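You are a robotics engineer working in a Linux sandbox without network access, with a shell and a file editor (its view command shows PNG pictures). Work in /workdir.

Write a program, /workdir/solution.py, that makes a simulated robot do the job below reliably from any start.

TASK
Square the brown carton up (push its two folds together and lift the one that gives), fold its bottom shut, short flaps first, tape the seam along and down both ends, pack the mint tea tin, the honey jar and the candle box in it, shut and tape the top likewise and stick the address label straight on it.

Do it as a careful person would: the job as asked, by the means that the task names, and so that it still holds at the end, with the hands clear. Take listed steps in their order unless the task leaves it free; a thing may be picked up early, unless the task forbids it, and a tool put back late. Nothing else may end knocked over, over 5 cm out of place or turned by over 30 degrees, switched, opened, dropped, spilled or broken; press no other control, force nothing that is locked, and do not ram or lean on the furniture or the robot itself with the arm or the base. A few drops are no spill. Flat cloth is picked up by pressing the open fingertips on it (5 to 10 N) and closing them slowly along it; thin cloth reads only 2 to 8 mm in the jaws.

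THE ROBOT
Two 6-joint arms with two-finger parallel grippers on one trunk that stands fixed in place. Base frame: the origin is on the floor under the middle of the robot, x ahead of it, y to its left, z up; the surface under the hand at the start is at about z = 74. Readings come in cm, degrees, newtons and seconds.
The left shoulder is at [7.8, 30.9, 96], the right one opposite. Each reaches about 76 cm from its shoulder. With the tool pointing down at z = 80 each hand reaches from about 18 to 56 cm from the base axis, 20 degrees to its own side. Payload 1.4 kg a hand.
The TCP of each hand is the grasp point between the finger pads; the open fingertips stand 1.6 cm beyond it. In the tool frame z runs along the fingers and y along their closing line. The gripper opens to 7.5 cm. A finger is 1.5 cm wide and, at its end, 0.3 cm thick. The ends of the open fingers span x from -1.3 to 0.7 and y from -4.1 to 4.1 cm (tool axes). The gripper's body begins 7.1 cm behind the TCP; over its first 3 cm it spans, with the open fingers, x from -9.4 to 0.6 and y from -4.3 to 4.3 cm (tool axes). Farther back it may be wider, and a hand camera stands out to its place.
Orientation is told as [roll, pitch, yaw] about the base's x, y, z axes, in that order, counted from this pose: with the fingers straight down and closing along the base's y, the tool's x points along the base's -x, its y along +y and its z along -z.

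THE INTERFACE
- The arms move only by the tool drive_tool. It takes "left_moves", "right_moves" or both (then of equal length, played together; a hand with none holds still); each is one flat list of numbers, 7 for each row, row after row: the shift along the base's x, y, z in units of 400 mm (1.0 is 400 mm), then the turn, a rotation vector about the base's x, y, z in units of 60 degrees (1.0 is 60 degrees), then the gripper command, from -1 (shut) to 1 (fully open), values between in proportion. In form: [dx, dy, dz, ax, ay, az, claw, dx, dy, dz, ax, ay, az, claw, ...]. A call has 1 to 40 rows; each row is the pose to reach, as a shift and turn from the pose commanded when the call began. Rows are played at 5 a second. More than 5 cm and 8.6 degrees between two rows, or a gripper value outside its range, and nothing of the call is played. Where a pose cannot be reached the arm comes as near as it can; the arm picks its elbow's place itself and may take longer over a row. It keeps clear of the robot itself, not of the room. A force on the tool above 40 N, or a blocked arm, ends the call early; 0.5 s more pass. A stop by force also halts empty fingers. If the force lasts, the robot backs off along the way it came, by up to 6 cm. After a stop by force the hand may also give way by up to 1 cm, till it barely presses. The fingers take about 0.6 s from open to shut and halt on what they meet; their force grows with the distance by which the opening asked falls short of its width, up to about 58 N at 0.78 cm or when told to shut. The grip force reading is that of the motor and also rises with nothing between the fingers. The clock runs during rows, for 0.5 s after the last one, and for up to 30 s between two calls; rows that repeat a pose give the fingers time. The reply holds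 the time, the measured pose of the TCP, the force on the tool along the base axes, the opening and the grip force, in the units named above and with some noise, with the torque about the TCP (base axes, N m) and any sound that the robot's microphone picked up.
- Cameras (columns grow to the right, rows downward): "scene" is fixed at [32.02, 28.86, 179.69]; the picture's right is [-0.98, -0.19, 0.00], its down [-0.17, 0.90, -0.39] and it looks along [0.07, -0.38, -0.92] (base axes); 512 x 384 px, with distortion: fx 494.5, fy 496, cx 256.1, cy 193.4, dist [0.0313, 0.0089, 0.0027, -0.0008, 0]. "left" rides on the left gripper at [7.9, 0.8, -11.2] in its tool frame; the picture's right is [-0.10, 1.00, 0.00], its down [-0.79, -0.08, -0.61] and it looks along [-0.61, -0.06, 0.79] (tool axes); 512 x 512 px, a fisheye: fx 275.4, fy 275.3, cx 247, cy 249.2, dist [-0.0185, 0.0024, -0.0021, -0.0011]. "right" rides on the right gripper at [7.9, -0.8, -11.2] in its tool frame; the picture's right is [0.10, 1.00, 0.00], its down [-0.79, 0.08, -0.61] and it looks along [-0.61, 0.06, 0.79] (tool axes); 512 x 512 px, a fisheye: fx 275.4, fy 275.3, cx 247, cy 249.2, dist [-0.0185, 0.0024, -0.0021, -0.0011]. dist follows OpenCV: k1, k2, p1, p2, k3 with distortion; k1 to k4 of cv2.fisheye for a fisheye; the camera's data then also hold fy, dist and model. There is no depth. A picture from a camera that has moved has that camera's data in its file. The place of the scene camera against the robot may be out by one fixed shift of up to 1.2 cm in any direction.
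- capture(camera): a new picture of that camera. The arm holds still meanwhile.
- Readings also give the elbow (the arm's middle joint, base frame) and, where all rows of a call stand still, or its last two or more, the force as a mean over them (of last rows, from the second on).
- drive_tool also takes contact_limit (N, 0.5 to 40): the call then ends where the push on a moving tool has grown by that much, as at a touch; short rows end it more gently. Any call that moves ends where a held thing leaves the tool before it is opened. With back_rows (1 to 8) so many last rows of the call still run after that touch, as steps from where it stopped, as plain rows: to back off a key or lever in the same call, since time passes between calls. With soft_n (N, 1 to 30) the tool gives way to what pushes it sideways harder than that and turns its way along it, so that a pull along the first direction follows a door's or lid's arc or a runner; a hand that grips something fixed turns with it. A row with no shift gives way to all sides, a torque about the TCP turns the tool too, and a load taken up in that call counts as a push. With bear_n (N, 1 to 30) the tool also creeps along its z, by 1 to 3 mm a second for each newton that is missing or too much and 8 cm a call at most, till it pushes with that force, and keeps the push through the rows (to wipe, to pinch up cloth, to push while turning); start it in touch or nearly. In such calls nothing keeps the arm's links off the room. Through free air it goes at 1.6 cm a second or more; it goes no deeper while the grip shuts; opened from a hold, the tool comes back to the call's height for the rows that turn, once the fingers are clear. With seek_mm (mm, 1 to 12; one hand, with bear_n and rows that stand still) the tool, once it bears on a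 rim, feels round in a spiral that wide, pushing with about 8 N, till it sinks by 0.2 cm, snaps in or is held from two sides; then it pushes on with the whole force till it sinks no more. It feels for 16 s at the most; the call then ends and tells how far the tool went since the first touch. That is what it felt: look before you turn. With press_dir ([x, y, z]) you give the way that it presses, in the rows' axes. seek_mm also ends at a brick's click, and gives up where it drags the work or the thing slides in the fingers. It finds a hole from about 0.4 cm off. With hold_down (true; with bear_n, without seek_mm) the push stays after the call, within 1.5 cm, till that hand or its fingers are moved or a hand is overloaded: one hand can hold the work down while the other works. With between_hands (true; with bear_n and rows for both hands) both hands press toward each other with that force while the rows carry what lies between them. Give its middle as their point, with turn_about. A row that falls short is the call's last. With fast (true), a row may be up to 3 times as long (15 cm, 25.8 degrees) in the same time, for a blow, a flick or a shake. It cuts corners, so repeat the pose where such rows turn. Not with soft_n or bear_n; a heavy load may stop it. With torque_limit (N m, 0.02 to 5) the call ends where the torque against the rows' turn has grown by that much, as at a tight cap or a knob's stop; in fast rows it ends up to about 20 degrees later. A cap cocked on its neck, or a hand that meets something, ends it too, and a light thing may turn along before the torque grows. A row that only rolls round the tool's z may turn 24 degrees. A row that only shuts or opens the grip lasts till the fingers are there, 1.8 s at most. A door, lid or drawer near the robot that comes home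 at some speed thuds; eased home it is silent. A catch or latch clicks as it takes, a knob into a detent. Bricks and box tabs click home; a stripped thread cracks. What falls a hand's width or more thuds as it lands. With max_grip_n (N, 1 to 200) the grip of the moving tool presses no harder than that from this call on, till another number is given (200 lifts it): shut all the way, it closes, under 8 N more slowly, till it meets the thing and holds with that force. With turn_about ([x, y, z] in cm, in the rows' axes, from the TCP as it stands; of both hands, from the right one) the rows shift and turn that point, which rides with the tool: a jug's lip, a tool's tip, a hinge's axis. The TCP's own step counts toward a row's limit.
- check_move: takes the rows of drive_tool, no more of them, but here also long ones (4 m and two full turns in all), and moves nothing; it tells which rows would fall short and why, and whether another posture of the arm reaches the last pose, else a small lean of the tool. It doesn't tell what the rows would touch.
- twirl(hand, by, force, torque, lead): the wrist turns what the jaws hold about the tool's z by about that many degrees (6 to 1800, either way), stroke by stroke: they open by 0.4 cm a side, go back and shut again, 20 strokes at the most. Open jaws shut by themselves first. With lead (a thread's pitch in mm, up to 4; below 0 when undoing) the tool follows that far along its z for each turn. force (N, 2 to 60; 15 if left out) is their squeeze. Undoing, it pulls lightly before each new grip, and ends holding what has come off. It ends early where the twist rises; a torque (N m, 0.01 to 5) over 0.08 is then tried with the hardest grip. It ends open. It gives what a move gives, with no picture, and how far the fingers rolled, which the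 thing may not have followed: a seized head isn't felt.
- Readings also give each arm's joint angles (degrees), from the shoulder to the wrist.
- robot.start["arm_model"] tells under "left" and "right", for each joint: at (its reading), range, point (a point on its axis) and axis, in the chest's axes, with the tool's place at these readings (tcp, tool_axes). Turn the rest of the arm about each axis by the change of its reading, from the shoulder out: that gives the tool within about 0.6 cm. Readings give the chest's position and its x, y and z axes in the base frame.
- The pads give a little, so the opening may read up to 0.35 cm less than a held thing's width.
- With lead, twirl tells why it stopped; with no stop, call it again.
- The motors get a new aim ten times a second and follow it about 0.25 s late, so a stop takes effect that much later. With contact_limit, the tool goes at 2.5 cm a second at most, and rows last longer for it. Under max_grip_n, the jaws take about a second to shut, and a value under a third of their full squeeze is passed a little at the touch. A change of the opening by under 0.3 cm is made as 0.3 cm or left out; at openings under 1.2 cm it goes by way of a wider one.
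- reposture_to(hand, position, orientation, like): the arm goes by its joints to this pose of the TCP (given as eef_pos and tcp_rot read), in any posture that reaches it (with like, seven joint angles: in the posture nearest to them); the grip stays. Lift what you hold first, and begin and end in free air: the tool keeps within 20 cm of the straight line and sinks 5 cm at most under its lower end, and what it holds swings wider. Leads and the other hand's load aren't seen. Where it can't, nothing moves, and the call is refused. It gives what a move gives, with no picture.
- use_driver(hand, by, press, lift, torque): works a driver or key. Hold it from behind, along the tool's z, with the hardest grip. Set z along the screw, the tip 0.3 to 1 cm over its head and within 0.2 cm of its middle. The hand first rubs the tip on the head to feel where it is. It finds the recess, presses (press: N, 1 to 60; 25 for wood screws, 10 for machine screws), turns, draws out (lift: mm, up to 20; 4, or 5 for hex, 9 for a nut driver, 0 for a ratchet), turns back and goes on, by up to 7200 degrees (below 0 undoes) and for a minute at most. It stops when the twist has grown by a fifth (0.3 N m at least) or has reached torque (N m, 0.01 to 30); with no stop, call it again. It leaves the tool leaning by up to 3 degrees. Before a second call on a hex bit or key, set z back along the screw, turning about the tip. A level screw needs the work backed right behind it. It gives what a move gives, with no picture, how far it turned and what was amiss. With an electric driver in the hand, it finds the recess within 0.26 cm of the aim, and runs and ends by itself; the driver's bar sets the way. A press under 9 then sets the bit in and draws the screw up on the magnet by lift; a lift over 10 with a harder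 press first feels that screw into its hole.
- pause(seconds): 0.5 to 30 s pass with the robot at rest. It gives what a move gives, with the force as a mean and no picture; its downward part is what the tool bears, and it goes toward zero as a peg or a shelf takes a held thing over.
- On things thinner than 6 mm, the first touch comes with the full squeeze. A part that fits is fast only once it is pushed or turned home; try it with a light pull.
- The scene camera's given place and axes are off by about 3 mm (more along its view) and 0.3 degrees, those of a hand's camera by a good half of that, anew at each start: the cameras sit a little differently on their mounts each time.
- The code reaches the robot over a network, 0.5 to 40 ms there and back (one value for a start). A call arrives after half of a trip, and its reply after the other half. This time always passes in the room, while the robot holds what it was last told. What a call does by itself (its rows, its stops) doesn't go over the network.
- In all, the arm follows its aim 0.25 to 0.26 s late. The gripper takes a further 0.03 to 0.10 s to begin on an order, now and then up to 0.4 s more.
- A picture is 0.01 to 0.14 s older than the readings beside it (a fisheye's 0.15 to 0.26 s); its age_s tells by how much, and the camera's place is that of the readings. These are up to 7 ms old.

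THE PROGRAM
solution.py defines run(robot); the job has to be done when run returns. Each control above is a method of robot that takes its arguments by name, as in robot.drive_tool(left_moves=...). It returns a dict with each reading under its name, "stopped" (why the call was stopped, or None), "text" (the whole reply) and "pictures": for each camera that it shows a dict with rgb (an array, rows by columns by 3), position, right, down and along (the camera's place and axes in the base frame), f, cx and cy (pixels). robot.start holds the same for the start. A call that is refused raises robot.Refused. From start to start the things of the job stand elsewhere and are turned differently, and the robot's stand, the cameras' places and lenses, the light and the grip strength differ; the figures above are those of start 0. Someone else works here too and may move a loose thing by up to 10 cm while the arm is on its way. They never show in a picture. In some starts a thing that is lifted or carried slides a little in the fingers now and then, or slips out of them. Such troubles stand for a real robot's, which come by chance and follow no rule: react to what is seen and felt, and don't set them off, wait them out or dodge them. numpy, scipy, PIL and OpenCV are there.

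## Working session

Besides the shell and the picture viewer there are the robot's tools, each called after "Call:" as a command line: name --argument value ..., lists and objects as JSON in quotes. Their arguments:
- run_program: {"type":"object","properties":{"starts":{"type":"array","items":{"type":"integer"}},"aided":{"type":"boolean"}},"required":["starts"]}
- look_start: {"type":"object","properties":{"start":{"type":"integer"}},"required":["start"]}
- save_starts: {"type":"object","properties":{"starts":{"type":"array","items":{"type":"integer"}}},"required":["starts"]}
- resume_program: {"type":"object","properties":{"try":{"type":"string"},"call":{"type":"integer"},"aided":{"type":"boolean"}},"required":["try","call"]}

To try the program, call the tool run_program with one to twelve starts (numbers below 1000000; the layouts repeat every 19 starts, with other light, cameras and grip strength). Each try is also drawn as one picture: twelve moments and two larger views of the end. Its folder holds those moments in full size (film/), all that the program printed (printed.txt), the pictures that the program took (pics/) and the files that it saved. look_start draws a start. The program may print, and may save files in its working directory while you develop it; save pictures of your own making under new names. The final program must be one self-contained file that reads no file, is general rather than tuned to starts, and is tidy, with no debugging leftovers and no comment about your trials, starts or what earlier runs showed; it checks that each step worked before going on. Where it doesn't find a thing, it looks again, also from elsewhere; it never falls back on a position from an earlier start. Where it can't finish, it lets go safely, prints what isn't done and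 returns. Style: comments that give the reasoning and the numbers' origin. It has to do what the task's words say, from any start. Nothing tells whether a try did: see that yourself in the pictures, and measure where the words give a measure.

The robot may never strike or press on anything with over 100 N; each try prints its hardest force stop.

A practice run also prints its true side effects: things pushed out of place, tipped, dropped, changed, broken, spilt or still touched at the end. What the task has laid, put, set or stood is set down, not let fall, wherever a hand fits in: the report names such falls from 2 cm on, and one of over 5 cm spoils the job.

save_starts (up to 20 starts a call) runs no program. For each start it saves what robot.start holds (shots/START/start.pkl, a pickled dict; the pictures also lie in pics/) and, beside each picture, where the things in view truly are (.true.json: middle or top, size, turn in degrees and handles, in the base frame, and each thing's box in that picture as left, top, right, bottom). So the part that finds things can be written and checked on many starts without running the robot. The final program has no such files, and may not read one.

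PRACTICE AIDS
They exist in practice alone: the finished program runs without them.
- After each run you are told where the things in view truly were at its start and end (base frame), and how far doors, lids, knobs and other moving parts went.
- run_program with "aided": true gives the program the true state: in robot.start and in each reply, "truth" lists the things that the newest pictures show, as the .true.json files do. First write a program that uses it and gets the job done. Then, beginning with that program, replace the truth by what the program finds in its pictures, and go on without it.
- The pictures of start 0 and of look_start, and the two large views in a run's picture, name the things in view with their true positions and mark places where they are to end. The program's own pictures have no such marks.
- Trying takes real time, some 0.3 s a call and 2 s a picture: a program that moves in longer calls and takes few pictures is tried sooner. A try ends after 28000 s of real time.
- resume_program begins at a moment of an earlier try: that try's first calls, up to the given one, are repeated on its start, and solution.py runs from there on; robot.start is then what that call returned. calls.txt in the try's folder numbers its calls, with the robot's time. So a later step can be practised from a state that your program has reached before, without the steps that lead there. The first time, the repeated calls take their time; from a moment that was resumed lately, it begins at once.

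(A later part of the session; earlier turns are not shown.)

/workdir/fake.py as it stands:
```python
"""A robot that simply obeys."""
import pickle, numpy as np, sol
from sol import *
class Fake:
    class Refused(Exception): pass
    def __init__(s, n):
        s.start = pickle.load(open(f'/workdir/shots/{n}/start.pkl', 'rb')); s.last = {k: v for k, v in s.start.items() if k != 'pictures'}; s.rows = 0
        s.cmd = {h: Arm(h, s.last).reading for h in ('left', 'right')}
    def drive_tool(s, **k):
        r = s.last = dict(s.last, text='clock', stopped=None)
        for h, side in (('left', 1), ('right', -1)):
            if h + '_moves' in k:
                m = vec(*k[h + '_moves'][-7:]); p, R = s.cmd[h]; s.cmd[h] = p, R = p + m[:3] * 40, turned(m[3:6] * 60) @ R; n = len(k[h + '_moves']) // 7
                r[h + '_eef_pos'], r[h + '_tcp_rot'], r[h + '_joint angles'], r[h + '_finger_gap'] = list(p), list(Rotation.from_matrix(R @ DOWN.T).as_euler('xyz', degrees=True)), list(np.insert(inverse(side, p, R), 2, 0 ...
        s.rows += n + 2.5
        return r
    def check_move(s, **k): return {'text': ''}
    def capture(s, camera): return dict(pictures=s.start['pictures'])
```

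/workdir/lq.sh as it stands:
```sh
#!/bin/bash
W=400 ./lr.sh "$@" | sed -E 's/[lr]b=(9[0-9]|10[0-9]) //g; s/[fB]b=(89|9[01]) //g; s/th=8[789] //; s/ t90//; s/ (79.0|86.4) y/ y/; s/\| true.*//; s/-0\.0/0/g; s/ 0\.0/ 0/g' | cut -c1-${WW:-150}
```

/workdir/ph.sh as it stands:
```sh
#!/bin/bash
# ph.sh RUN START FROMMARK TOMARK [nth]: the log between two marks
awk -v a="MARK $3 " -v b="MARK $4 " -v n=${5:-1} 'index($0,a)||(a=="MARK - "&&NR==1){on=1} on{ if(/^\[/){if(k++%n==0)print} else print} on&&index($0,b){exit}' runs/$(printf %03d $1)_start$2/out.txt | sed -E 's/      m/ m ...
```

```bash
cd /workdir && W=200 ./ph.sh 113 45 candles XX 3 | cut -c1-200 | sed -n '1,200p' | grep -av FLAPS | head -90; grep -a "would fall short" runs/113_start45/out.txt | head -1 | cut -c1-700;  grep -a "would fall short" runs/113_start47/out.txt | tail -1 | cut -c1-700
```

```text
MARK candles call 985 cpu 76 clock None
  tips left cost 7 [[0.1, -0.86, -0.5], [0.16, -0.62, -0.77]]
  tips right cost 28 [[05, 0.64, -0.77], [0.11, 0.33, -0.94]]
  tips left cost 7 [[0.1, -0.86, -0.5], [0.16, -0.62, -0.77]]
  tips right cost 28 [[05, 0.64, -0.77], [0.11, 0.33, -0.94]]
[987] r 28.2 -44.6 102.9 e 0 0 0.2 | ft=-34 Bt=-31 rt=-32 lt=-34 40.6 -7.3 y-38
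[993] l 26.6 0.5 87.4 e -0.2 0.2 -0.3 | r 46.2 -27.3 87.4 e -0.1 0 -0.1 | rt=-32 lt=-34 Bt=-31 ft=-34 40.6 -7.3 y-38
[999] l 27.6 -0.7 88.3 e 0 0.1 -0.1 | r 44.8 -25.6 88.6 e 0.1 0 -0.1 | rt=-22 lt=-32 Bt=-31 ft=-34 40.6 -7.3 y-38
[1005] l 28.7 -1.9 88.8 e 0.2 -0.1 0.3 | r 43.4 -24.0 89.1 e -0.3 0.1 0 | rt=3 lt=-10 Bt=-31 ft=-34 40.6 -7.3 y-37
[1011] l 29.6 -3.0 89.2 e 0.2 -0.4 0.6 | r 42.1 -22.5 89.3 e 0 0.1 0.1 | rt=18 lt=8 Bt=-31 ft=-34 40.6 -7.3 y-38
[1017] l 30.6 -4.2 89.3 e 0 0 -0.2 | r 40.8 -20.9 88.8 e 0.2 -0.2 0 | rt=34 lt=19 Bt=-31 ft=-34 40.6 -7.3 y-38
[1023] l 31.6 -5.3 89.0 e 0 0.2 -0.3 | r 39.7 -19.6 87.6 e -0.1 -0.3 -0.3 | rt=56 lt=33 Bt=-31 ft=-34 40.6 -7.3 y-38
[1029] l 32.5 -6.4 88.4 e 0 0.1 -0.2 | r 38.9 -18.7 85.9 e -0.1 -0.1 -0.1 | rt=74 lt=46 Bt=-31 ft=-34 40.6 -7.3 y-38
[1035] l 33.2 -7.3 87.4 e -0.2 0 -0.2 | r 38.5 -18.3 83.9 e -0.2 0 -0.1 | rt=94 lt=60 Bt=-31 ft=-34 40.6 -7.3 y-38
[1041] l 33.8 -7.9 86.2 e 0 -0.1 -0.1 | r 38.6 -18.4 81.9 e 0.5 0.6 0.2 | rt=110 lt=73 ft=-34 Bt=-31 40.6 -7.3 y-38
[1047] l 34.1 -8.4 84.8 e -0.1 0.1 0 | r 39.2 -19.1 80.0 e 0 -0.1 0 | rt=131 lt=85 ft=-34 Bt=-31 40.6 -7.3 y-38
[1053] l 34.2 -8.5 83.3 e 0.2 -0.1 0.2 | r 40.2 -20.2 78.5 e 0.1 0.2 0.2 | rt=147 lt=96 ft=-34 40.6 -7.3 y-38
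[1060] r 38.7 -18.4 85.0 e 0.2 0 -0.1 | rt=93 lt=105 ft=-34 Bt=-31 40.6 -7.3 y-38
  LOOK carton 36.0 -13.7 -37.2 skew 93 moved 2.0 1.7 13.9 score 0.59 err 0.2 0.1 0 0.8
  tips right cost 5 [[0.16, 0.75, -0.64], [0.16, 0.75, -0.64]]
[1068] r 27.2 -25.6 89.9 e -0.2 0 -0.1 | lt=105 Bt=-31 ft=-34 rt=93 40.6 -7.3 y-38
[1074] r 28.4 -23.5 88.6 e 0.5 -0.2 0.1 | l 34.2 -8.4 82.8 e -0.4 0.4 -0.6 | Bt=-31 lt=105 ft=-34 rt=93 40.6 -7.3 y-38
[1080] r 29.7 -21.7 89.2 e 0 -0.1 0.1 | l 34.2 -8.4 82.8 e -0.4 0.3 -0.6 | Bt=-19 lt=105 ft=-34 rt=93 40.6 -7.3 y-38
[1086] r 30.9 -20.1 89.7 e 0.1 0 0.1 | l 34.2 -8.4 82.8 e -0.5 0.2 -0.5 | lt=105 ft=-34 rt=93 40.6 -7.3 y-38
[1092] r 32.2 -18.5 89.5 e -0.1 0 -0.1 | l 34.2 -8.4 82.8 e -0.5 0 -0.6 | Bt=18 lt=105 ft=-34 rt=93 40.6 -7.3 y-38
[1098] r 33.3 -17.0 88.6 e -0.2 -0.3 -0.3 | l 34.2 -8.4 82.8 e -0.5 0 -0.6 | Bt=37 lt=106 ft=-34 rt=93 40.6 -7.3 y-38
[1104] r 34.2 -15.9 87.1 e -0.2 -0.2 -0.2 | l 34.2 -8.4 82.8 e -0.4 0.1 -0.6 | Bt=59 lt=106 ft=-34 rt=93 40.6 -7.3 y-37
[1110] r 34.7 -15.2 85.2 e -0.2 0.1 0.1 | l 34.2 -8.4 82.8 e -0.4 0.2 -0.6 | Bt=78 lt=106 ft=-34 rt=93 40.6 -7.3 y-37
[1116] r 34.8 -15.1 84.3 e -0.1 0.2 -0.3 | Bt=90 lt=106 rt=93 ft=-34 40.6 -7.3 y-37
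  tips left cost 1 [[-0.26, -0.59, -0.77], [-0.26, -0.59, -0.77]]
[1122] l 40.9 1.5 89.7 e 0 0 0.1 | Bt=90 lt=90 rt=93 ft=-34 40.6 -7.3 y-37
[1128] l 39.4 -1.1 88.7 e 0.2 0.1 0 | r 34.8 -15.1 84.3 e -0.1 0.2 -0.3 | Bt=90 ft=-34 lt=90 rt=93 40.6 -7.3 y-37
[1134] l 38.1 -2.9 89.3 e 0.1 0.1 0.1 | r 34.8 -15.1 84.3 e -0.1 0.1 -0.2 | Bt=90 ft=-18 lt=90 rt=93 40.6 -7.3 y-37
[1140] l 36.8 -4.5 89.7 e -0.2 -0.2 0 | r 34.8 -15.1 84.3 e 0 0.2 -0.2 | Bt=90 ft=4 lt=90 rt=93 40.6 -7.2 y-37
[1146] l 35.6 -6.1 89.4 e -0.1 0.1 -0.1 | r 34.8 -15.1 84.3 e -0.1 0.2 -0.2 | Bt=90 ft=21 lt=90 rt=93 40.6 -7.2 y-37
[1152] l 34.5 -7.6 88.5 e 0.1 0.1 0 | r 34.8 -15.1 84.3 e -0.1 0.2 -0.2 | Bt=90 ft=38 lt=90 rt=93 40.6 -7.2 y-37
[1158] l 33.6 -8.7 86.9 e 0 0.1 -0.1 | r 34.8 -15.1 84.3 e -0.1 0.2 -0.2 | Bt=90 ft=58 lt=90 rt=93 40.6 -7.2 y-37
[1164] l 33.2 -9.3 85.0 e 0 0.1 0 | r 34.8 -15.1 84.3 e -0.1 0.2 -0.3 | Bt=90 lt=90 ft=78 rt=93 40.6 -7.2 y-37
[1171] r 32.1 -18.9 91.0 e 0.2 0 0 | Bt=53 ft=51 lt=88 rt=93 40.6 -7.2 y-37
[1178] r 35.9 -27.9 96.0 e 0.1 0 0 | ft=51 Bt=53 rt=93 lt=88 40.6 -7.2 y-37
  LOOK carton 35.9 -13.7 -37.0 skew 92 moved -0.1 0.1 0.2 score 0.53 err 0.1 0.1 0 0
MARK top call 1180 cpu 84 clock None
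  place carton 38.1 -24.7 -59.9 cost 8.7
  tips left cost 25 [[-0.1, -0.86, -0.5], [-0.1, -0.86, -0.5]]
  tips right cost 5 [[0.16, 0.75, -0.64], [0.35, 0.68, -0.64]]
  tips left cost 25 [[-0.1, -0.86, -0.5], [-0.1, -0.86, -0.5]]
  tips right cost 5 [[0.16, 0.75, -0.64], [0.35, 0.68, -0.64]]
[1185] l 28.3 -3.6 103.4 e 0 0.1 0.1 | lt=88 ft=51 Bt=53 rt=93 40.6 -7.2 y-37 !! UNREACHABLE left hand would fall short: row 11 (row 11: the arm would meet the robot's body; short by 0.5 cm and 3.0 de
  !! RETRY left hand would fall short: row 11, 12, 13, 14 (row 11: the arm would meet the robot's body; short by 0.8 cm and 2.0 degrees; no clear posture reaches the last pose from here; it does with 
[1189] l 30.2 41.9 102.9 e 0 0 0.3 | Bt=53 rt=93 ft=51 lt=88 40.6 -7.2 y-37
[1195] l 39.2 -1.2 97.4 e -0.2 -0.2 0.1 | ft=51 lt=88 Bt=53 rt=93 40.6 -7.2 y-37
  LOOK carton 36.0 -13.6 -37.5 skew 91 moved 0.1 0.1 -0.4 score 0.53 err 0.3 0.3 0 -0.5
  place carton 38.1 -24.8 -60.0 cost 8.6
[1204] l 40.5 -8.8 96.3 e 0 -0.1 0 | ft=51 Bt=53 lt=88 rt=93 40.6 -7.2 y-37
  TAPE L 0 0 0 0 0 0 6 41 59 54 55 59 55 54 55 54 [0.1 1.  0. ]
  TAPE R 0 0 0 0 0 0 0 35 60 61 63 63 66 66 66 68 [0.1 0.  1. ]
  TAPE left end 0 0 0 0 [0. 1. 0.]
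  tips left cost 20 [[-0.1, -0.86, -0.5], [-0.1, -0.86, -0.5]]
  tips right cost 5 [[0.16, 0.75, -0.64], [0.35, 0.68, -0.64]]
  tips left cost 20 [[-0.1, -0.86, -0.5], [-0.1, -0.86, -0.5]]
  tips right cost 5 [[0.16, 0.75, -0.64], [0.35, 0.68, -0.64]]
[1213] r 28.2 -44.6 102.9 e -0.1 0.3 0.1 | lt=88 ft=51 Bt=53 rt=93 40.6 -7.2 y-37
[1216] l 24.9 -4.1 97.5 e 0 0 -0.1 | lt=88 ft=51 Bt=53 rt=93 40.6 -7.2 y-37 !! UNREACHABLE left hand would fall short: row 27 (row 27: the arm would meet the robot's body; short by 0.5 cm and 1.0 degr
  !! RETRY left hand would fall short: row 27, 28, 29, 30 (row 27: the arm would meet the robot's body; short by 0.5 cm and 1.0 degrees; no clear posture reaches the last pose from here; it does with 
[1222] l 38.9 -1.3 97.9 e -0.3 -0.1 0 | ft=51 lt=88 Bt=53 rt=93 40.6 -7.2 y-37
  LOOK carton 36.0 -13.6 -37.8 skew 92 moved 0 0 -0.3 score 0.51 err 0.3 0.2 0 -0.8
  place carton 38.1 -24.4 -60.1 cost 8.8
[1231] l 40.0 -9.0 96.9 e 0.1 -0.1 -0.1 | ft=51 Bt=53 lt=88 rt=93 40.6 -7.2 y-37
  TAPE L 0 0 0 0 0 0 5 33 55 56 57 55 54 51 48 49 [0.1 1.  0. ]
  TAPE R 0 0 0 0 0 0 4 49 66 64 67 69 69 68 69 67 [0. 0. 1.]
  TAPE left end 0 0 0 0 [0. 1. 0.]
  tips left cost 20 [[-0.1, -0.86, -0.5], [-0.1, -0.86, -0.5]]
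  tips right cost 5 [[0.16, 0.75, -0.64], [0.35, 0.68, -0.64]]
  tips left cost 20 [[-0.1, -0.86, -0.5], [-0.1, -0.86, -0.5]]
  tips right cost 5 [[0.16, 0.75, -0.64], [0.35, 0.68, -0.64]]
[1240] r 28.2 -44.6 102.9 e 0.1 0 0.5 | lt=88 ft=51 Bt=53 rt=93 40.6 -7.2 y-37
[1244] l 27.3 -4.5 79.6 e -0.2 0.2 -0.3 | lt=88 ft=51 Bt=53 rt=93 40.6 -7.2 y-37 !! UNREACHABLE left hand would fall short: row 3 (row 3: the arm would meet the robot's body; short by 0.8 cm and 5.0 d
  !! RETRY left hand would fall short: row 3, 4, 5, 6 (row 3: the arm would meet the robot's body; short by 0.8 cm and 5.0 degrees; no clear posture reaches the last pose from here; it does with the t
[1249] l 29.4 2.7 82.1 e 0 -0.1 0 | lt=88 ft=51 Bt=53 rt=93 40.6 -7.2 y-37
[1255] r 28.2 -44.6 102.9 e 0.1 0 0.5 | Bt=53 rt=93 ft=51 lt=88 40.6 -7.2 y-37
  LOOK carton 35.9 -13.6 -37.6 skew 92 moved -0.1 0 0.2 score 0.53 err 0.2 0.3 0 -0.6
  place carton 38.2 -24.8 -60.0 cost 8.6
[1264] r 28.2 -44.6 102.9 e 0 0.1 0.1 | ft=51 lt=88 Bt=53 rt=93 40.6 -7.2 y-37
[1272] r 41.0 -30.8 85.0 e -0.2 -0.1 -0.3 | rt=93 Bt=53 lt=88 ft=51 40.6 -7.2 y-37
  TAPE L 0 0 0 0 0 0 19 57 55 58 58 54 53 53 50 46 [0.1 1.  0. ]
  TAPE R 3 0 0 0 0 0 0 16 59 60 61 65 66 66 67 68 [0.1 0.  1. ]
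  TAPE left end 0 0 0 0 [0. 1. 0.]
  tips left cost 21 [[-0.1, -0.86, -0.5], [-0.1, -0.86, -0.5]]
  tips right cost 5 [[0.16, 0.75, -0.64], [0.35, 0.68, -0.64]]
  tips left cost 21 [[-0.1, -0.86, -0.5], [-0.1, -0.86, -0.5]]
[1185] l 28.3 -3.6 103.4 e 0.0 0.1 0.1 F 4 -1 1 | lt=88 ft=51 Bt=53 rt=93 th=88 40.6 -7.2 79.0 y-37 t90 !! UNREACHABLE left hand would fall short: row 11 (row 11: the arm would meet the robot's body; short by 0.5 cm and 3.0 degrees; no clear posture reaches the last pose from here; it does with the tool turned by [-11.0.0, -8.0] degrees about the base axes) 
  !! RETRY left hand would fall short: row 3 (row 3: the arm would meet the robot's body; short by 0.4 cm and 1.0 degrees; no clear posture reaches the last pose from here; it does with the tool turned by [-11.0, 9.0, -6.0] degrees about the base axes) ['fold_top', 'fold_shut', 'push_flaps', 'follow', 'play', 'drive', 'drive']
```

```bash
cd /workdir && cat p/j_flaps.py
```

```text
# ---------------------------------------------------------------- the flaps

# The force near a flap's edge after 0, 15, 30 and 45 degrees of bend. A long crease that is new is stiff until it breaks.
SHORT_CREASE, LONG_CREASE, NEW_CREASE = (0, 3.5, 3.5, 3.5), (0, 1.7, 3.3, 5), (0, 5.5, 3.5, 3.5)
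HOLD = 12              # pressed down this hard, the carton stays put under those forces: the table's friction is 0.4


def rest_angle(held):
    """Where a flap comes to rest after it has been held at this angle for some seconds, as measured."""
    return 0.62 * held - 3.5 * np.sign(held)


def push_flaps(bench, jobs, holding=None, avoid=None):
    """Pushes flaps round their hinges with the fingertips, which stay there. Returns their ways back.

    jobs: {arm: (flap, angle, offset along its hinge)}. holding: the force with which the other hand presses the carton down,
    or 0 if it grips it. avoid: {arm: more boxes to keep clear of at the end}.
    """
    rig, carton = bench.rig, bench.carton
    way = {arm: np.sign(to - getattr(carton, name)) for arm, (name, to, _) in jobs.items()}

    def angle(arm, share):
        name, to, _ = jobs[arm]
        return np.interp(share, (0, 1), (getattr(carton, name) - 18 * way[arm], to))

    def moved(arm, share):
        return max(0, (angle(arm, share) - getattr(carton, jobs[arm][0])) * way[arm])

    def state(share):
        return replace(carton, **{name: getattr(carton, name) + moved(arm, share) * way[arm] for arm, (name, _, _) in jobs.items()})

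    def point(arm, share):
        name, _, offset = jobs[arm]
        hinge, out, fold = carton.flap(name, angle(arm, share))
        # A flap that leans toward the finger is met by its edge.
        radius = FLAP - np.interp(angle(arm, share) * way[arm], (-55, -20), (0.4, 1.7))
        return hinge + out * radius - fold * 0.4 * way[arm] + unit(carton.wall(name)[1]) * offset

    def force(arm, share):
        name = jobs[arm][0]
        crease = SHORT_CREASE if name in SHORT else NEW_CREASE if carton.under and abs(getattr(carton, name)) < 6 else LONG_CREASE
        return carton.flap(name, angle(arm, share))[2] * way[arm] * np.interp(moved(arm, share), (0, 15, 30, 45), crease)

    def space_at(arm, share):
        return bench.space('carton').plus(work=state(share).boxes() + (avoid or {}).get(arm, []) * (share == 1))

    span = max(abs(angle(arm, 1) - angle(arm, 0)) for arm in jobs)
    keys = np.linspace(0, 1, 2 + int(span / 40)).tolist()
    poses = plan_tips(rig, {arm: lambda share, arm=arm: point(arm, share) for arm in jobs}, keys, space_at)
    starts = {arm: backed(poses[arm](0), 2.5) for arm in jobs}
    bring(rig, {arm: start if arm.solve(*start)[1] > 1 else poses[arm](0) for arm, start in starts.items()}, bench.space(), 0)
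    for arm in jobs:
        rig.settle(arm)
    # A finger that falls behind slides toward the hinge and shoves the carton away, so they go in short steps.
    shares = np.linspace(0, 1, int(span / 2.2))
    paths = {arm: [(*poses[arm](share), force(arm, share)) for share in shares] for arm in jobs}
    if holding is not None:
        paths[rig.other(arm)] = [(*rig.other(arm).goal, -force(arm, share) * (1, 1, 0) - holding * Z) for share in shares]
    rig.follow(paths, steer=list(jobs if holding else paths))
    bench.note(state(1))
    ways_back = {}
    for arm, (name, to, _) in jobs.items():
        free = np.interp(rest_angle(to) * way[arm] - 15, (angle(arm, 0) * way[arm], to * way[arm]), (0, 1))
        ways_back[arm] = [poses[arm](share) for share in np.linspace(1, free, 8)]
    return ways_back


def let_flaps_go(bench, ways_back, names):
    """Waits until the creases have set, and takes the fingers back as the flaps spring after them."""
    bench.rig.robot.pause(seconds=8)
    for arm in ways_back:
        arm.trim = np.zeros(6)
    bench.rig.follow(ways_back)
    bench.note(replace(bench.carton, **{name: rest_angle(getattr(bench.carton, name)) for name in names}))
    for arm in ways_back:
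        back_off(bench.rig, arm, bench.space(), 3)


def inspect(bench, names, *arms):
    """Looks at the carton and measures the angles of these flaps."""
    carton = bench.look(bench.carton, *arms, aim=True, skew=3)
    for name in names:
        angle, score = flap_angle(bench.views, carton, name, -75, 125)
        print(f'  FLAPS {name} {angle:.0f} ({score:.2f}) | true', flaps_text())  # DEV
        if score > 0.22 and (name in LONG or min(carton.near, carton.far) < 25):
            carton = replace(carton, **{name: angle})
    return bench.note(carton)


def bend_until(bench, names, angle, done):
    """Bends opposite flaps until done(angles) says that they stand right. Both at once, so that the light carton stays put."""
    arms = bench.rig.arms if names == SHORT else bench.rig.arms[::-1]
    for tries_left in (3, 2, 1, 0):
        if done(vec(*[getattr(bench.carton, name) for name in names])).all():
            return
        if not tries_left:
            raise Trouble(f'the {" and ".join(names)} flaps do not stay as they are bent')
        let_flaps_go(bench, push_flaps(bench, {arm: (name, angle, 0) for arm, name in zip(arms, names)}), names)
        inspect(bench, names, *arms)


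def spread_flaps(bench):
    """Bends the flaps outward, to make room for the hand."""
    for names in LONG, SHORT:
        bend_until(bench, names, -58, lambda angles: angles < -18)


def fold_short_top_flaps(bench):
    """The goods keep the left flap from being bent far enough to stay, so the left hand holds it. Returns a function that lets go."""
    rig, left, right = bench.rig, bench.left, bench.right
    covering = [replace(bench.carton, near=angle).boxes()[6] for angle in (50, 70, 90)]
    back = push_flaps(bench, {left: ('left', 100, 4.5), right: ('right', 156, 2)}, avoid={left: covering})
    rig.move(left, (*left.goal, -HOLD * Z))
    let_flaps_go(bench, {right: back[right]}, ['right'])
    if inspect(bench, ['right'], right).right < 87:
        let_flaps_go(bench, push_flaps(bench, {right: ('right', 162, 2)}, HOLD), ['right'])
        if inspect(bench, ['right'], right).right < 85:
            raise Trouble('the right flap does not stay down')

    def let_go():
        left.trim = np.zeros(6)
        rig.move(left, backed(left.goal, 5))
        bench.note(replace(bench.carton, left=90))

    return let_go


def fold_shut(bench, fold_short_flaps):
    """Folds all four flaps. The long ones spring back halfway, and are pressed down as they are taped.

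    fold_short_flaps(bench) leaves the left hand holding the carton, and returns a function that lets go.
    """
    rig, carton = bench.rig, bench.carton
    if min(carton.near, carton.far) > 35:
        return
    # Each is pushed close to the hand that holds the carton, or it swings round that hand.
    offset = -0.5 if carton.under else 2
    first, second = jobs = [(bench.right, ('near', 89, offset)), (bench.left, ('far', 89, offset - 4))]
    let_go = holding = None
    if max(carton.near, carton.far) < 25:
        if min(carton.left, carton.right) < 87:
            bend_until(bench, LONG, -35, lambda angles: angles < -3)
        let_go, holding = fold_short_flaps(bench), HOLD if carton.under else 0
    elif carton.far > carton.near:
        second, first = jobs
    # The hand that has shut one long flap holds the carton down by it while the other is shut.
    back = push_flaps(bench, dict([first]), holding)
    rig.move(first[0], (*first[0].goal, -HOLD * Z))
    if let_go:
        let_go()
    back.update(push_flaps(bench, dict([second]), HOLD))
    let_flaps_go(bench, back, LONG)
    carton = inspect(bench, LONG, *rig.arms)
    if min(carton.near, carton.far) <= 35:
        raise Trouble('the long flaps do not stay as they are bent')
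```

```bash
cd /workdir && W=170 ./ph.sh 113 45 jar candles 1 | head -50; ./lq.sh 113 47 1060 1076; ./lq.sh 113 45 1240 1247; cat p/l_pack.py
```

```text
MARK jar call 933 cpu 69 clock None
  place carton 34.6 -15.6 -52.2 cost 5.5
  place carton 37.0 -21.9 -55.8 cost 0
 m 15 c 1.2 m 10 c 2.0 m 35 c 1.7 m 38 c 4.9 m 34 c 5.2  pack candle box left [ 71.2   6.8   1.6  -0.2 -80.   -9.5  -5.7   0.6   4. ] 5
 m 15 c 1.2 m 11 c 2.2 m 34 c 1.6 m 37 c 4.9 m 34 c 4.9  pack candle box left [ 78.9   5.    1.3  -0.2 -85.9  -6.4  -6.8   0.7   4. ] 5
 m 38 c 0.3 m 41 c 2.3 m 16 c -4.3 m 11 c -0.8 m 1 c 2.9  pack candle box right [-40.5 -28.2   1.5  -1.8  82.2 -12.5  12.7  -0.2  -2.7] 382
 m 21 c -0.4 m 25 c 0.6 m 16 c -4.1 m 11 c -0.6 m 1 c 2.8  pack candle box right [-66.  -28.    1.3  -2.  109.5   2.9   4.1   0.1  -1.6] 377
[935] r 28.2 -44.6 102.9 e 0 -0.1 0.2 gap 1.8 | Bt=-31 rt=-32 ft=-34 lt=-34 40.1 -10.5 y-52
 m 14 c 1.0 m 9 c 1.6 m 36 c 1.7 m 39 c 4.9 m 33 c 5.3  pack candle box left [-28.8   9.8   2.1  -0.7 -68.6 -10.1  -5.9   0.8   4. ] 6
[937] l 24.7 23.3 85.0 e -0.1 -0.2 -0.1 | Bt=-31 lt=-34 rt=-32 ft=-34 40.1 -10.5 y-52
  LOOK candle box 23.5 22.7 24.3  moved -1.9 -0.9 0.1 score 0.68 err -1.9 -0.9 0 0.3
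 m 14 c 1.0 m 9 c 1.4 m 32 c 1.5 m 35 c 4.1 m 33 c 4.2  pack candle box left [ -64.9    8.4    1.5   -0.6 -106.2  -11.7   -4.4    0.1    4. ] 7
[941] l 22.9 22.4 85.6 e -0.1 -0.1 0 | lt=-34 Bt=-31 rt=-32 ft=-34 40.1 -10.5 y-52
  LOOK candle box 25.2 23.6 24.2  moved 1.8 1.0 -0.1 score 0.91 err -0.2 0.1 0 0.2
 m 15 c 1.1 m 10 c 2.5 m 39 c 2.4 m 41 c 5.5 m 33 c 6.1  pack candle box left [-55.7   8.    1.7   1.1 -60.9 -14.8  -5.1   0.2   4. ] 7
[945] l 26.2 24.1 85.4 e 0.1 -0.1 0 | Bt=-31 lt=-34 rt=-32 ft=-34 40.1 -10.5 y-52
  LOOK candle box 25.3 23.6 24.2  moved 0.1 -0.1 0 score 0.85 err -0.1 0 0 0.2
[949] l 26.3 24.0 80.9 e -0.3 -0.1 0.1 | Bt=-31 rt=-32 lt=-34 ft=-34 40.1 -10.5 y-52
[951] l 26.3 24.0 80.9 e 0.1 -0.1 -0.1 | Bt=-31 rt=-32 lt=-34 ft=-34 40.1 -10.5 y-52
[953] l 26.3 24.0 77.9 e 0.2 -0.1 0 | Bt=-31 rt=-32 lt=-34 ft=-34 40.1 -10.5 y-52
[955] l 26.3 24.0 77.9 e 0.1 0 -0.2 gap 4.57 | Bt=-31 rt=-32 lt=-34 ft=-34 40.1 -10.5 y-52
[957] l 26.3 24.0 83.9 e 0.4 0 0.1 gap 4.57 | Bt=-31 lt=-34 rt=-32 ft=-34 40.1 -10.5 y-52
[959] l 40.9 -9.9 98.0 e -0.1 -0.5 0.2 gap 4.57 | ft=-34 lt=-34 rt=-32 Bt=-31 40.1 -10.5 y-52
[961] l 39.1 -13.5 97.6 e -0.2 -0.4 0.1 gap 4.57 | ft=-34 rt=-32 Bt=-31 lt=-34 40.1 -10.5 y-52
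[963] l 39.1 -13.5 97.6 e -0.2 -0.2 0.4 gap 4.57 | ft=-34 rt=-32 Bt=-31 lt=-34 40.1 -10.5 y-52
[965] l 39.1 -13.5 97.6 e 0 -0.1 0.4 gap 4.57 | ft=-34 rt=-32 Bt=-31 lt=-34 40.1 -10.5 y-52
[967] l 39.1 -13.5 97.6 e 0 -0.1 0.4 gap 4.57 | ft=-34 rt=-32 Bt=-31 lt=-34 40.1 -10.5 y-52
  LOOK carton 33.9 -15.5 -51.2 skew 92 moved -0.1 0.1 0.4 score 0.40 err 0.1 0.2 0 0.8
[971] l 37.0 -13.2 82.5 e 0.1 0.1 -0.4 gap 4.57 | ft=-34 Bt=-31 rt=-32 40.6 -7.3 y-38
[973] l 37.0 -13.2 82.5 e 0 0.2 -0.2 gap 4.57 | ft=-34 Bt=-31 rt=-32 40.6 -7.3 y-38
[975] l 37.0 -13.2 82.5 e 0.1 0 0.1 gap 4.57 | ft=-34 Bt=-31 rt=-32 40.6 -7.3 y-38
[977] l 37.0 -13.2 82.5 e 0 -0.1 0 gap 4.57 | ft=-34 Bt=-31 rt=-32 40.6 -7.3 y-38
[979] l 37.0 -13.2 79.5 e 0 0.1 0 gap 4.57 | ft=-34 Bt=-31 rt=-32 40.6 -7.3 y-38
[981] l 37.0 -13.2 79.5 e -0.2 0.5 -0.6 | ft=-34 Bt=-31 rt=-32 40.6 -7.3 y-38
[983] l 39.1 -13.5 97.6 e 0 0.2 -0.2 | ft=-34 Bt=-31 rt=-32 lt=-34 40.6 -7.3 y-38
  LOOK candle box 37.9 -12.2 -137.7  moved 0.6 1.1 3.9 score 0.70 err 0.8 0.9 0 -0.7
MARK candles call 985 cpu 76 clock None
[1060] r 28.3 -19.9 88.2 e -0.2 0.1 0 | l 37.3 -6.2 82.8 e -0.3 0.1 -0.5 | lt=106 Bt=-31 ft=-39 rt=97 43.4 -6.2 y-48 t89
[1062] r 28.8 -19.4 88.6 e 0.4 -0.1 0.1 | l 37.3 -6.2 82.8 e -0.3 0.1 -0.5 | lt=106 Bt=-31 ft=-39 rt=97 43.4 -6.2 y-48 t89
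[1064] r 29.4 -19.0 88.9 e 0.1 0 0 | l 37.3 -6.2 82.8 e -0.3 0.1 -0.5 | lt=106 Bt=-31 ft=-39 rt=97 43.4 -6.2 y-48 t89
[1066] r 30.0 -18.5 89.1 e -0.1 0 0 | l 37.3 -6.2 82.8 e -0.3 0.2 -0.5 | lt=106 Bt=-26 ft=-39 rt=97 43.4 -6.2 y-48 t89
[1068] r 30.5 -18.0 89.2 e -0.2 -0.1 0 | l 37.3 -6.2 82.8 e -0.4 0 -0.5 | lt=106 Bt=-20 ft=-39 rt=97 43.4 -6.2 y-48 t89
[1070] r 31.0 -17.6 89.5 e -0.2 0 -0.1 | l 37.3 -6.2 82.8 e -0.5 -0.1 -0.5 | lt=106 Bt=-14 ft=-39 rt=97 43.4 -6.2 y-48 t89
[1072] r 31.5 -17.1 89.6 e 0 0.1 -0.1 | l 37.3 -6.2 82.8 e -0.5 -0.1 -0.5 | lt=106 Bt=-6 ft=-39 rt=97 43.4 -6.2 y-48 t89
[1073] r 31.5 -17.1 89.6 e 0 0.1 -0.1 | l 37.3 -6.2 82.8 e -0.5 -0.1 -0.5 | lt=106 Bt=-6 ft=-39 rt=97 43.4 -6.2 y-48 t89 !! UNREACHABLE left hand woul
  !! RETRY left hand would fall short: row 3 (row 3: the arm would meet the robot's body; short by 0.4 cm and 1.0 degrees; no clear posture reaches th
[1075] l 36.1 -6.5 86.2 e 0.5 0 0.4 | lt=69 Bt=-6 ft=-39 rt=97 43.6 -6.0 y-47 t89
[1240] r 28.2 -44.6 102.9 e 0.1 0 0.5 | lt=88 ft=51 Bt=53 rt=93 40.6 -7.2 y-37
[1241] l 24.6 -4.6 97.2 e 0 0 0 | lt=88 ft=51 Bt=53 rt=93 40.6 -7.2 y-37 !! UNREACHABLE left hand would fall short: row 38 (row 38: the arm would meet
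[1243] l 27.3 -4.5 79.6 e -0.2 0.2 -0.3 | lt=88 ft=51 Bt=53 rt=93 40.6 -7.2 y-37
[1244] l 27.3 -4.5 79.6 e -0.2 0.2 -0.3 | lt=88 ft=51 Bt=53 rt=93 40.6 -7.2 y-37 !! UNREACHABLE left hand would fall short: row 3 (row 3: the arm woul
[1245] l 27.3 -4.5 79.6 e -0.2 0.2 -0.3 | lt=88 ft=51 Bt=53 rt=93 40.6 -7.2 y-37 !! UNREACHABLE left hand would fall short: row 3 (row 3: the arm woul
  !! RETRY left hand would fall short: row 3, 4, 5, 6 (row 3: the arm would meet the robot's body; short by 0.8 cm and 5.0 degrees; no clear posture r
[1247] l 28.2 -0.7 80.5 e 0.2 -0.2 0.1 | lt=88 ft=51 Bt=53 rt=93 40.6 -7.2 y-37
# ---------------------------------------------------------------- packing

GOODS = (TIN, JAR, CANDLES)
TRAY_FLOOR, CARTON_FLOOR = 0.6, 0.75      # above the table
# For each good: its size, the turn after which it looks the same, and the ranges of u and v for its middle in the carton.
# The right end stays free, so that the flap there can be bent in far enough to stay down.
PACKING = {TIN.name: ((5, 5, 6.8), 90, (-7.6, -7), (2.8, 4)), JAR.name: ((5, 5, 6.4), 1, (-7.5, -6.2), (-4, -2.8)),
           CANDLES.name: ((9, 4.6, 5), 180, (-0.8, 0.8), (-4, 4))}


def packing_place(bench, arm):
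    """A hand can reach straight down only near its shoulder. The flaps are spread, but must leave it a way to the goods."""
    room = [rectangle(0, 0, 0, LENGTH, WIDTH, 4), rectangle(0, 0, 8, LENGTH + 6, WIDTH + 6, 4)]
    return bench.best_place(bench.carton, (37, -13 if arm is bench.left else -22, -56), (1.5, 2, 4), balls(np.vstack(room)[:, 0], 3),
                            lambda places: 2 * np.maximum(norm(places[:, :2] - shoulder(arm.side)[:2]) - 54, 0) ** 2)


def plan_packing(bench, arm, carton, good):
    """A cost, the grip in the good's frame, and the tool's pose and the good's place as it is set down in the carton."""
    size, period, u_range, v_range = PACKING[good.name]
    size, gap, space = vec(*size), size[1] + 1, bench.space(good.name, 'carton').plus(carton.boxes())
    shell = grid([-1, 0, 1], [-1, 0, 1], [0.3, 0.65, 1]) * size * (0.5, 0.5, 1) * ((0.8, 0.8, 1) if period == 1 else 1)

    def poses(x):
        """x: the grip's turn, lean, depth and offset; the good's turn in the carton, its two tilts and its place."""
        turn, lean, depth, offset, final, tilt_u, tilt_v, u, v = x.T
        G = rz(np.round(turn / period) * period) @ ry(lean) @ DOWN
        g = point_of(offset, 0, size[2] - depth) - G @ TIP
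        final = np.round(final / min(period, 90)) * min(period, 90)
        R = carton.R @ rx(tilt_u) @ ry(tilt_v) @ rz(final)
        foot = carton.at() + point_of(u, v, 0) @ carton.R.T
        foot[:, 2] = TABLE + CARTON_FLOOR - (grid([-1, 1], [-1, 1], [0]) * size / 2 @ R.transpose(0, 2, 1))[..., 2].min(1)
        return (g, G), (foot, R), final

    def cost(x):
        (g, G), (foot, R), _ = poses(x)
        points = foot[:, None] + shell @ R.transpose(0, 2, 1)
        total = (x[:, 1] / 50) ** 2 + 2 * (2.2 - x[:, 2]) + (x[:, 3] / 2) ** 2 + (x[:, 5] ** 2 + x[:, 6] ** 2) / 100
        total += 9 * np.maximum(((points - carton.at()) @ carton.R[:, 0]).max(1) - 3.3, 0) ** 2
        take, leave = (good.at(0, 0, TRAY_FLOOR) + g @ good.R.T, good.R @ G), (foot + apply(R, g), R @ G)
        total += sum(strain(arm.solve(*pose)[1]) for pose in (take, raised(take, 7), leave, raised(leave, 4))) / 2
        best = np.argsort(total)[:300]
        total[best] += 9 * np.maximum(1.2 - box_distance(points[best], space.things).min(1), 0) ** 2 - 999
        for pose, wider in (leave, 0), (raised(leave, 3), 0), (take, 1), (raised(take, 3.5), 1), (raised(take, 7.5), 1):
            total = posture_cost(arm, *pose, gap + wider, space, total, room=1.5, keep=200)
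        return total + 999

    slack = (size[0] - 5) / 2
    x, least = search(cost, (-180, -45, 1.3, -slack, -180, -15, -15, u_range[0], v_range[0]),
                      (180, 45, 2.2, slack, 180, 15, 15, u_range[1], v_range[1]), 8000, 6)
    cost(x[None]); print('  pack', good.name, arm.name, x, '%.0f' % least)  # DEV
    (g, G), (foot, R), final = poses(x[None])
    place = replace(good, x=foot[0, 0], y=foot[0, 1], yaw=carton.yaw + final[0], z=TABLE + CARTON_FLOOR - TRAY_FLOOR)
    return least, (g[0] + TRAY_FLOOR * Z, G[0]), (foot[0] + R[0] @ g[0], R[0] @ G[0]), place


def way_out(bench, arm, pose, up, gap, name):
    """Poses from a set-down to above the flaps. The higher the hand is, the more it may swing. up: of the good, in the tool frame."""
    stages, space = [], bench.space(name).beside(bench.rig.other(arm))
    for height in range(3, 19, 3):
        swing = RANDOM.random((400, 1)) * ((height - 3) / 15) ** 0.7
        rotations = turned(RANDOM.normal(0, 30, (400, 3)) * swing) @ pose[1]
        positions = pose[0] + Z * height + RANDOM.normal(0, (4, 4, 0), (400, 3)) * swing
        stages.append((positions, rotations, 10 * (1 - (rotations @ up)[:, 2]), space))
    return thread(arm, stages, gap, 6, 200)[0]


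def put_in(bench, arm, name):
    rig, size = bench.rig, vec(*PACKING[name][0])
    gap, plan = size[1] + 1, []

    def grip(good):
        cost, *plan[:] = plan_packing(bench, arm, bench.carton, good)
        if cost > 45 + 30 * bench.failures:
            raise Trouble(f'the {arm.name} hand cannot set the {name} into the carton')
        return plan[0]

    filling = grid([-1, 1], [-1, 1], [0, 0.5, 1]) * (size - 2) * (0.5, 0.5, 1) + (1 + TRAY_FLOOR) * Z
    park(rig, rig.other(arm), bench.space())
    pick_up(bench, arm, name, grip, (gap + 1, size[1] - 0.05), 20, balls(filling, 1.15), (2, filling.mean(0)))
    (_, G), leave, place = plan
    way = way_out(bench, arm, leave, G[2], gap, name)
    travel(rig, arm, way[-1], bench.space(name), upright=G[2])
    rig.settle(arm)
    if not stands_at(bench.carton, bench.look(bench.carton, arm)):
        raise Trouble('the carton has been moved')
    rig.move(arm, *way[::-1], step=1.2)
    rig.settle(arm)
    rig.move(arm, leave, step=0.5, hold=2)
    arm.let_go()
    bench.note(place)
    rig.jaws(arm, gap)
    rig.move(arm, *way, step=1.5, hold=2)
    bench.look(place, arm, least=0.2)


def pack(bench, name):
    """Packs a good with the hand that has more room for it. From then on the good counts as part of the carton."""
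    def bother(choice):
        return plan_packing(bench, *choice, bench.things[name])[0] + 8 * (choice[1] is not bench.carton)

    def inside():
        u, v, _ = (bench.things[name].at() - bench.carton.at()) @ bench.carton.R
        return abs(u) < LENGTH / 2 and abs(v) < WIDTH / 2

    if bench.failures:
        bench.look(bench.things[name], bench.left, aim=True, least=0.2)
    if not inside():
        arm, place = min([(arm, place) for arm in bench.rig.arms for place in (bench.carton, packing_place(bench, arm))], key=bother)
        stand_up(bench, place, 1)
        put_in(bench, arm, name)
    if not inside():
        raise Trouble(f'the {name} is not in the carton')
    carton = bench.carton
    filling = [((centre - carton.at()) @ carton.R, carton.R.T @ R, half) for centre, R, half in bench.things.pop(name).boxes()]
    bench.note(replace(carton, contents=(*carton.contents, *filling)))
```

```bash
cd /workdir && ls runs/113_start45 | head -30; sed -n '1243,1245p' runs/113_start45/calls.txt | cut -c1-500; cat p/z_dev.py; cat dry.py
```

```text
calls.txt
film
film.png
out.txt
pics
pics.pkl
printed.txt
solution.py
state_aside.pkl
state_bottom.pkl
state_candles.pkl
state_jar.pkl
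state_open.pkl
state_over.pkl
state_spread.pkl
state_square.pkl
state_survey.pkl
state_tape.pkl
state_tin.pkl
state_top.pkl
1243 1279.8 s drive_tool
1244 1279.8 s check_move
1245 1279.8 s check_move
# ---------------------------------------------------------------- DEV ONLY
import re, pickle, sys, time, contextlib, traceback, os
np.set_printoptions(precision=1, suppress=True, linewidth=200)
class Dev:
    n = 0; truth = {}; fresh = {}; pics = []; calls = 0; reply = {'text': ''}
def note_truth(reply):
    Dev.fresh = {t['name'].replace('brown carton ', ''): t for t in reply.get('truth', [])}; Dev.truth.update(Dev.fresh)
def fmt(v, d=1): return ' '.join(f'{x:.{d}f}' for x in v)
def flaps_text():
    T = Dev.fresh; sh = lambda k: ''.join(w[0].upper() if w == 'back' else w[0] for w in k.split()[:2])
    out = [f"{sh(k)}={t['now']:.0f}" for k, t in sorted(T.items(), key=lambda k: k[0].split()[1:]) if 'now' in t and 'flap' in k and abs(t['now']) > 1.5 and not ('bottom' in k and abs(t['now'] - 90) < 0.5)]
    for k in ('left wall', 'right wall', 'back wall'):
        if k in T: out.append('th=%.0f' % (T[k]['now'] if k[0] != 'b' else 180 - T[k]['now'])); break
    if 'brown carton' in T: t = T['brown carton']; out.append(f"{fmt(t['centre'])} y{t['yaw']:.0f} t{t['tilt']}")
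    return ' '.join(out)
class Spy:
    def __init__(s, robot): Dev.last = robot.start; s.r = robot; s.start = robot.start; s.Refused = robot.Refused; note_truth(robot.start)
    def __getattr__(s, k):
        def call(**kw):
            r = getattr(s.r, k)(**kw); Dev.n += 1
            if k != 'check_move': note_truth(r); Dev.reply = r
            if k == 'drive_tool': Dev.last = r
            return r
        return call
_drive, _capture = Rig.drive, Rig.capture
def drive(self, part, options):
    try: _drive(self, part, options)
    except Unreachable as e: Dev.reply = dict(Dev.last, text='', stopped='UNREACHABLE ' + re.sub(r'(, \d+)+|; another.*', '', str(e))); raise
    finally:
        extra = [l for l in Dev.reply['text'].split('\n') if not l.startswith(('clock', 'left_', 'right_', 'chest', 'left joints', 'right joints'))]
        print(f'[{Dev.n}]', ' | '.join(f"{a.name[0]} {fmt(a.goal[0] + a.goal[1] @ TIP)} e {fmt(a.lag)} F {fmt(Dev.reply[a.name + '_force'], 0)}" + (f' gap {a.gap}' if abs(a.gap - a.grip) > 0.15 else '') for a in part[0]), '|', flaps_text(), *(['!!', Dev.reply['stopped'], *extra] if extra or Dev.reply['stopped'] else []))
def capture(self, name):
    c = _capture(self, name); c.truth = dict(Dev.truth); c.fresh = set(Dev.fresh); c.n = Dev.n; Dev.pics.append(c); return c
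Rig.drive, Rig.capture = drive, capture
class Pickler(pickle.Pickler):
    def persistent_id(s, o):
        if isinstance(o, Spy): return 'robot'
        if isinstance(o, type) and o.__name__ in globals() and globals()[o.__name__] is o and o.__module__ == __name__: return 'class:' + o.__name__
def save(obj, path):
    with open(path, 'wb') as f: Pickler(f).dump(obj)
def load(path, robot=None):
    with open(path, 'rb') as f:
        u = pickle.Unpickler(f); u.persistent_load = lambda k: robot if k == 'robot' else globals()[k[6:]]; return u.load()
def resume(robot, pattern):
    import glob
    def off(f):
        b = load(f, robot)[0]; return sum(norm(a.reading[0] - robot.start[a.name + '_eef_pos']) for a in b.rig.arms)
    f = min(glob.glob('/workdir/runs/' + pattern), key=off); print('RESUME', f, off(f)); bench, Dev.n, Dev.truth = load(f, robot); Dev.start = int(re.search(r'start(\d+)', f)[1])
    if not hasattr(bench, 'gun_place'): bench.gun_place = bench.things['tape gun']
    return bench
TRUE = {'mint tea tin': ('mint tea tin', 0, 90), 'honey jar': ('honey jar', 0, 1e-3), 'candle box': ('candle box', 0, 180), 'tray': ('gift tray', 0, 180), 'label': ('address label', 90, 360), 'label on the carton': ('address label', 90, 180), 'tape gun': ('red tape gun', 0, 360)}
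def true_carton(T):
    for a, b in (('left wall', 'right wall'), ('brown carton', 'back wall')):
        if a in T and b in T and 'brown carton' in T: return (vec(*T[a]['centre']) + T[b]['centre']) / 2, T['brown carton']['yaw']
def error_of(t, T):
    if t.name == 'carton':
        c = true_carton(T)
        if c: return vec(*(t.at() - c[0]), wrap(t.yaw - c[1], 180))
    elif t.name in TRUE and TRUE[t.name][0] in T:
        k, dy, period = TRUE[t.name]; return vec(t.x - T[k]['centre'][0], t.y - T[k]['centre'][1], 0, wrap(t.yaw - T[k]['yaw'] - dy, period))
def report(bench, model, found, score, fits):
    e = error_of(found, Dev.truth); g = getattr(bench, 'gauge', 0)
    print('  LOOK', found.name, fmt((found.x, found.y, found.yaw)), ('skew %.0f' % found.skew if found.name == 'carton' else ''), 'moved', fmt((found.x - model.x, found.y - model.y, found.yaw - model.yaw)), 'score %.2f' % score, *['(%.2f)' % f[1] for f in fits[1:]], 'err', '?' if e is None else fmt(e - g))
    for c in Dev.pics[-len(bench.views):]: c.found = found
def mark(bench, name):
    views, bench.views = bench.views, []; save((bench, Dev.n, Dev.truth), f'state_{name}.pkl'); bench.views = views
    print('MARK', name, 'call', Dev.n, 'cpu %.0f' % time.process_time(), 'clock', Dev.reply.get('clock') if isinstance(Dev.reply, dict) else '')
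def dev_survey(robot):
    bench = survey(robot)
    E = {k: error_of(t, Dev.truth) for k, t in bench.things.items()}; E = {k: e for k, e in E.items() if e is not None}
    bench.gauge = np.median(list(E.values()), 0) * (1, 1, 0, 0) if E else 0
    print('gauge', bench.gauge, *[f'| {k[:3]} {fmt(e - bench.gauge)}' for k, e in E.items()])
    return bench
def run(robot):
    t = time.time()
    with open('out.txt', 'w', buffering=1) as f, contextlib.redirect_stdout(f):
        try: dev_main(Spy(robot))
        except Exception: traceback.print_exc(file=f); sys.stderr.write('EXC\n')
    for c in Dev.pics: c.rgb = c.mask = None
    save(Dev.pics, 'pics.pkl'); print('wall', round(time.time() - t), 'cpu', round(time.process_time()))
def true_roller(bench):
    T = Dev.fresh; g = T.get('red tape gun'); c = bench.carton
    pair = next(((a, b) for a, b in (('left wall', 'right wall'), ('brown carton', 'back wall')) if a in T and b in T), None)
    if g is None or 'brown carton' not in T: return None
    R = rz(c.yaw + wrap(T['brown carton']['yaw'] - c.yaw, 180))
    if pair: mid = (vec(*T[pair[0]]['centre']) + T[pair[1]]['centre']) / 2
    else: d = vec(*T['brown carton']['centre']); s = np.sign((c.at() - d) @ R[:, 1]); mid = d + R @ vec(0.35, 7.63 * s, 0)
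    G = bench.right.pose[1] @ WORK_GRIPS[c.under][1].T; a = unit(vec(*g['centre']) - g['handles'][0]); b = G @ unit(vec(9.36, 1.75, 0))
    return (vec(*g['centre']) + turned(np.degrees(np.cross(b, a))) @ G @ vec(14, -4.9, 0) - mid) @ R
def show_roller(stroke, want, press, pull):
    bench = stroke.bench; t = true_roller(bench); G = bench.carton.R.T @ bench.right.pose[1] @ WORK_GRIPS[bench.carton.under][1].T
    h = ' '.join(l[7:] for l in Dev.reply['text'].split('\n') if l.startswith('heard'))
    print(f'<{Dev.n}>', fmt(want[::2]), 'F', fmt((press, pull)), '| is', fmt(stroke.roller), 'L%.0f' % np.degrees(np.arctan2(-G[2, 0], G[0, 0])), 'a%.1f' % stroke.aside, '| T', '?' if t is None else fmt(t), h)
_play = Rig.play
def trace(rows=3, every=0, cams=('scene',)):
    """plays in short calls, with pictures"""
    def play(self, all_rows, **o):
        n = len(next(iter(all_rows.values())))
        if not rows or len(all_rows) < Dev.trace_arms: return _play(self, all_rows, **o)
        for k, i in enumerate(range(0, n, rows)):
            _play(self, {a: own[i:i + rows] for a, own in all_rows.items()}, **o)
            if every and k % every == 0:
                for c in cams: self.capture(c)
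    Rig.play = play
Dev.trace_arms = 2
"""dry runs: a robot that obeys and eyes that see what is expected"""
from plot import *
import sol, io, contextlib
from fake import Fake
class Obey(Fake):
    def __init__(s, rig):
        s.start = {}; s.rows = 0; s.cmd = {a.name: a.command for a in rig.arms}; s.last = {}; s.rig = rig
        for a in rig.arms:
            s.last.update({a.name + '_force': [0, 0, 0], a.name + '_finger_gap': a.gap})
    def drive_tool(s, **k):
        for a in s.rig.arms: k.setdefault(a.name + '_moves', [0] * 6 + [a.grip / 3.75 - 1])
        r = Fake.drive_tool(s, **k)
        for a in s.rig.arms:
            if a.grip == 0: r[a.name + '_finger_gap'] = s.width(a, k)
        return r
    def width(s, a, k):
        if 'max_grip_n' in k: s.__dict__[a.name] = {200: 2.17, 30: 0.3, 20: 4.8, 15: 0.05}[k['max_grip_n']]
        elif a.gap > 2.5 and not len(a.held): s.__dict__[a.name] = 0
        return s.__dict__.get(a.name, 0)
def look(self, model, *arms, aim=False, **k):
    if aim:
        for a in arms: self.view(a, model.at(), self.space(model.name).plus(model.boxes()), Z + 0.5 * Y * a.side)
    self.doubts = []; return self.note(model)
Bench.look = look; Rig.capture = lambda s, n: None; Rig.settle = lambda s, a: None; Rig.drive = sol._drive; Arm.lead = lambda s, q, h, p: 0 * q
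def bench_of(n):
    b = load(f'cal/bench{n}.pkl'); b.rig.robot = Obey(b.rig); b.views = []; b.doubts = []; b.failures = 0; b.left.cargo = b.right.cargo = None
    j, c, t = b.things['honey jar'], b.things['candle box'], b.things['mint tea tin']; b.note(replace(TRAY, x=j.x, y=j.y, yaw=math.degrees(math.atan2(c.y - t.y, c.x - t.x))))
    b.homes = dict(b.things); return b
```

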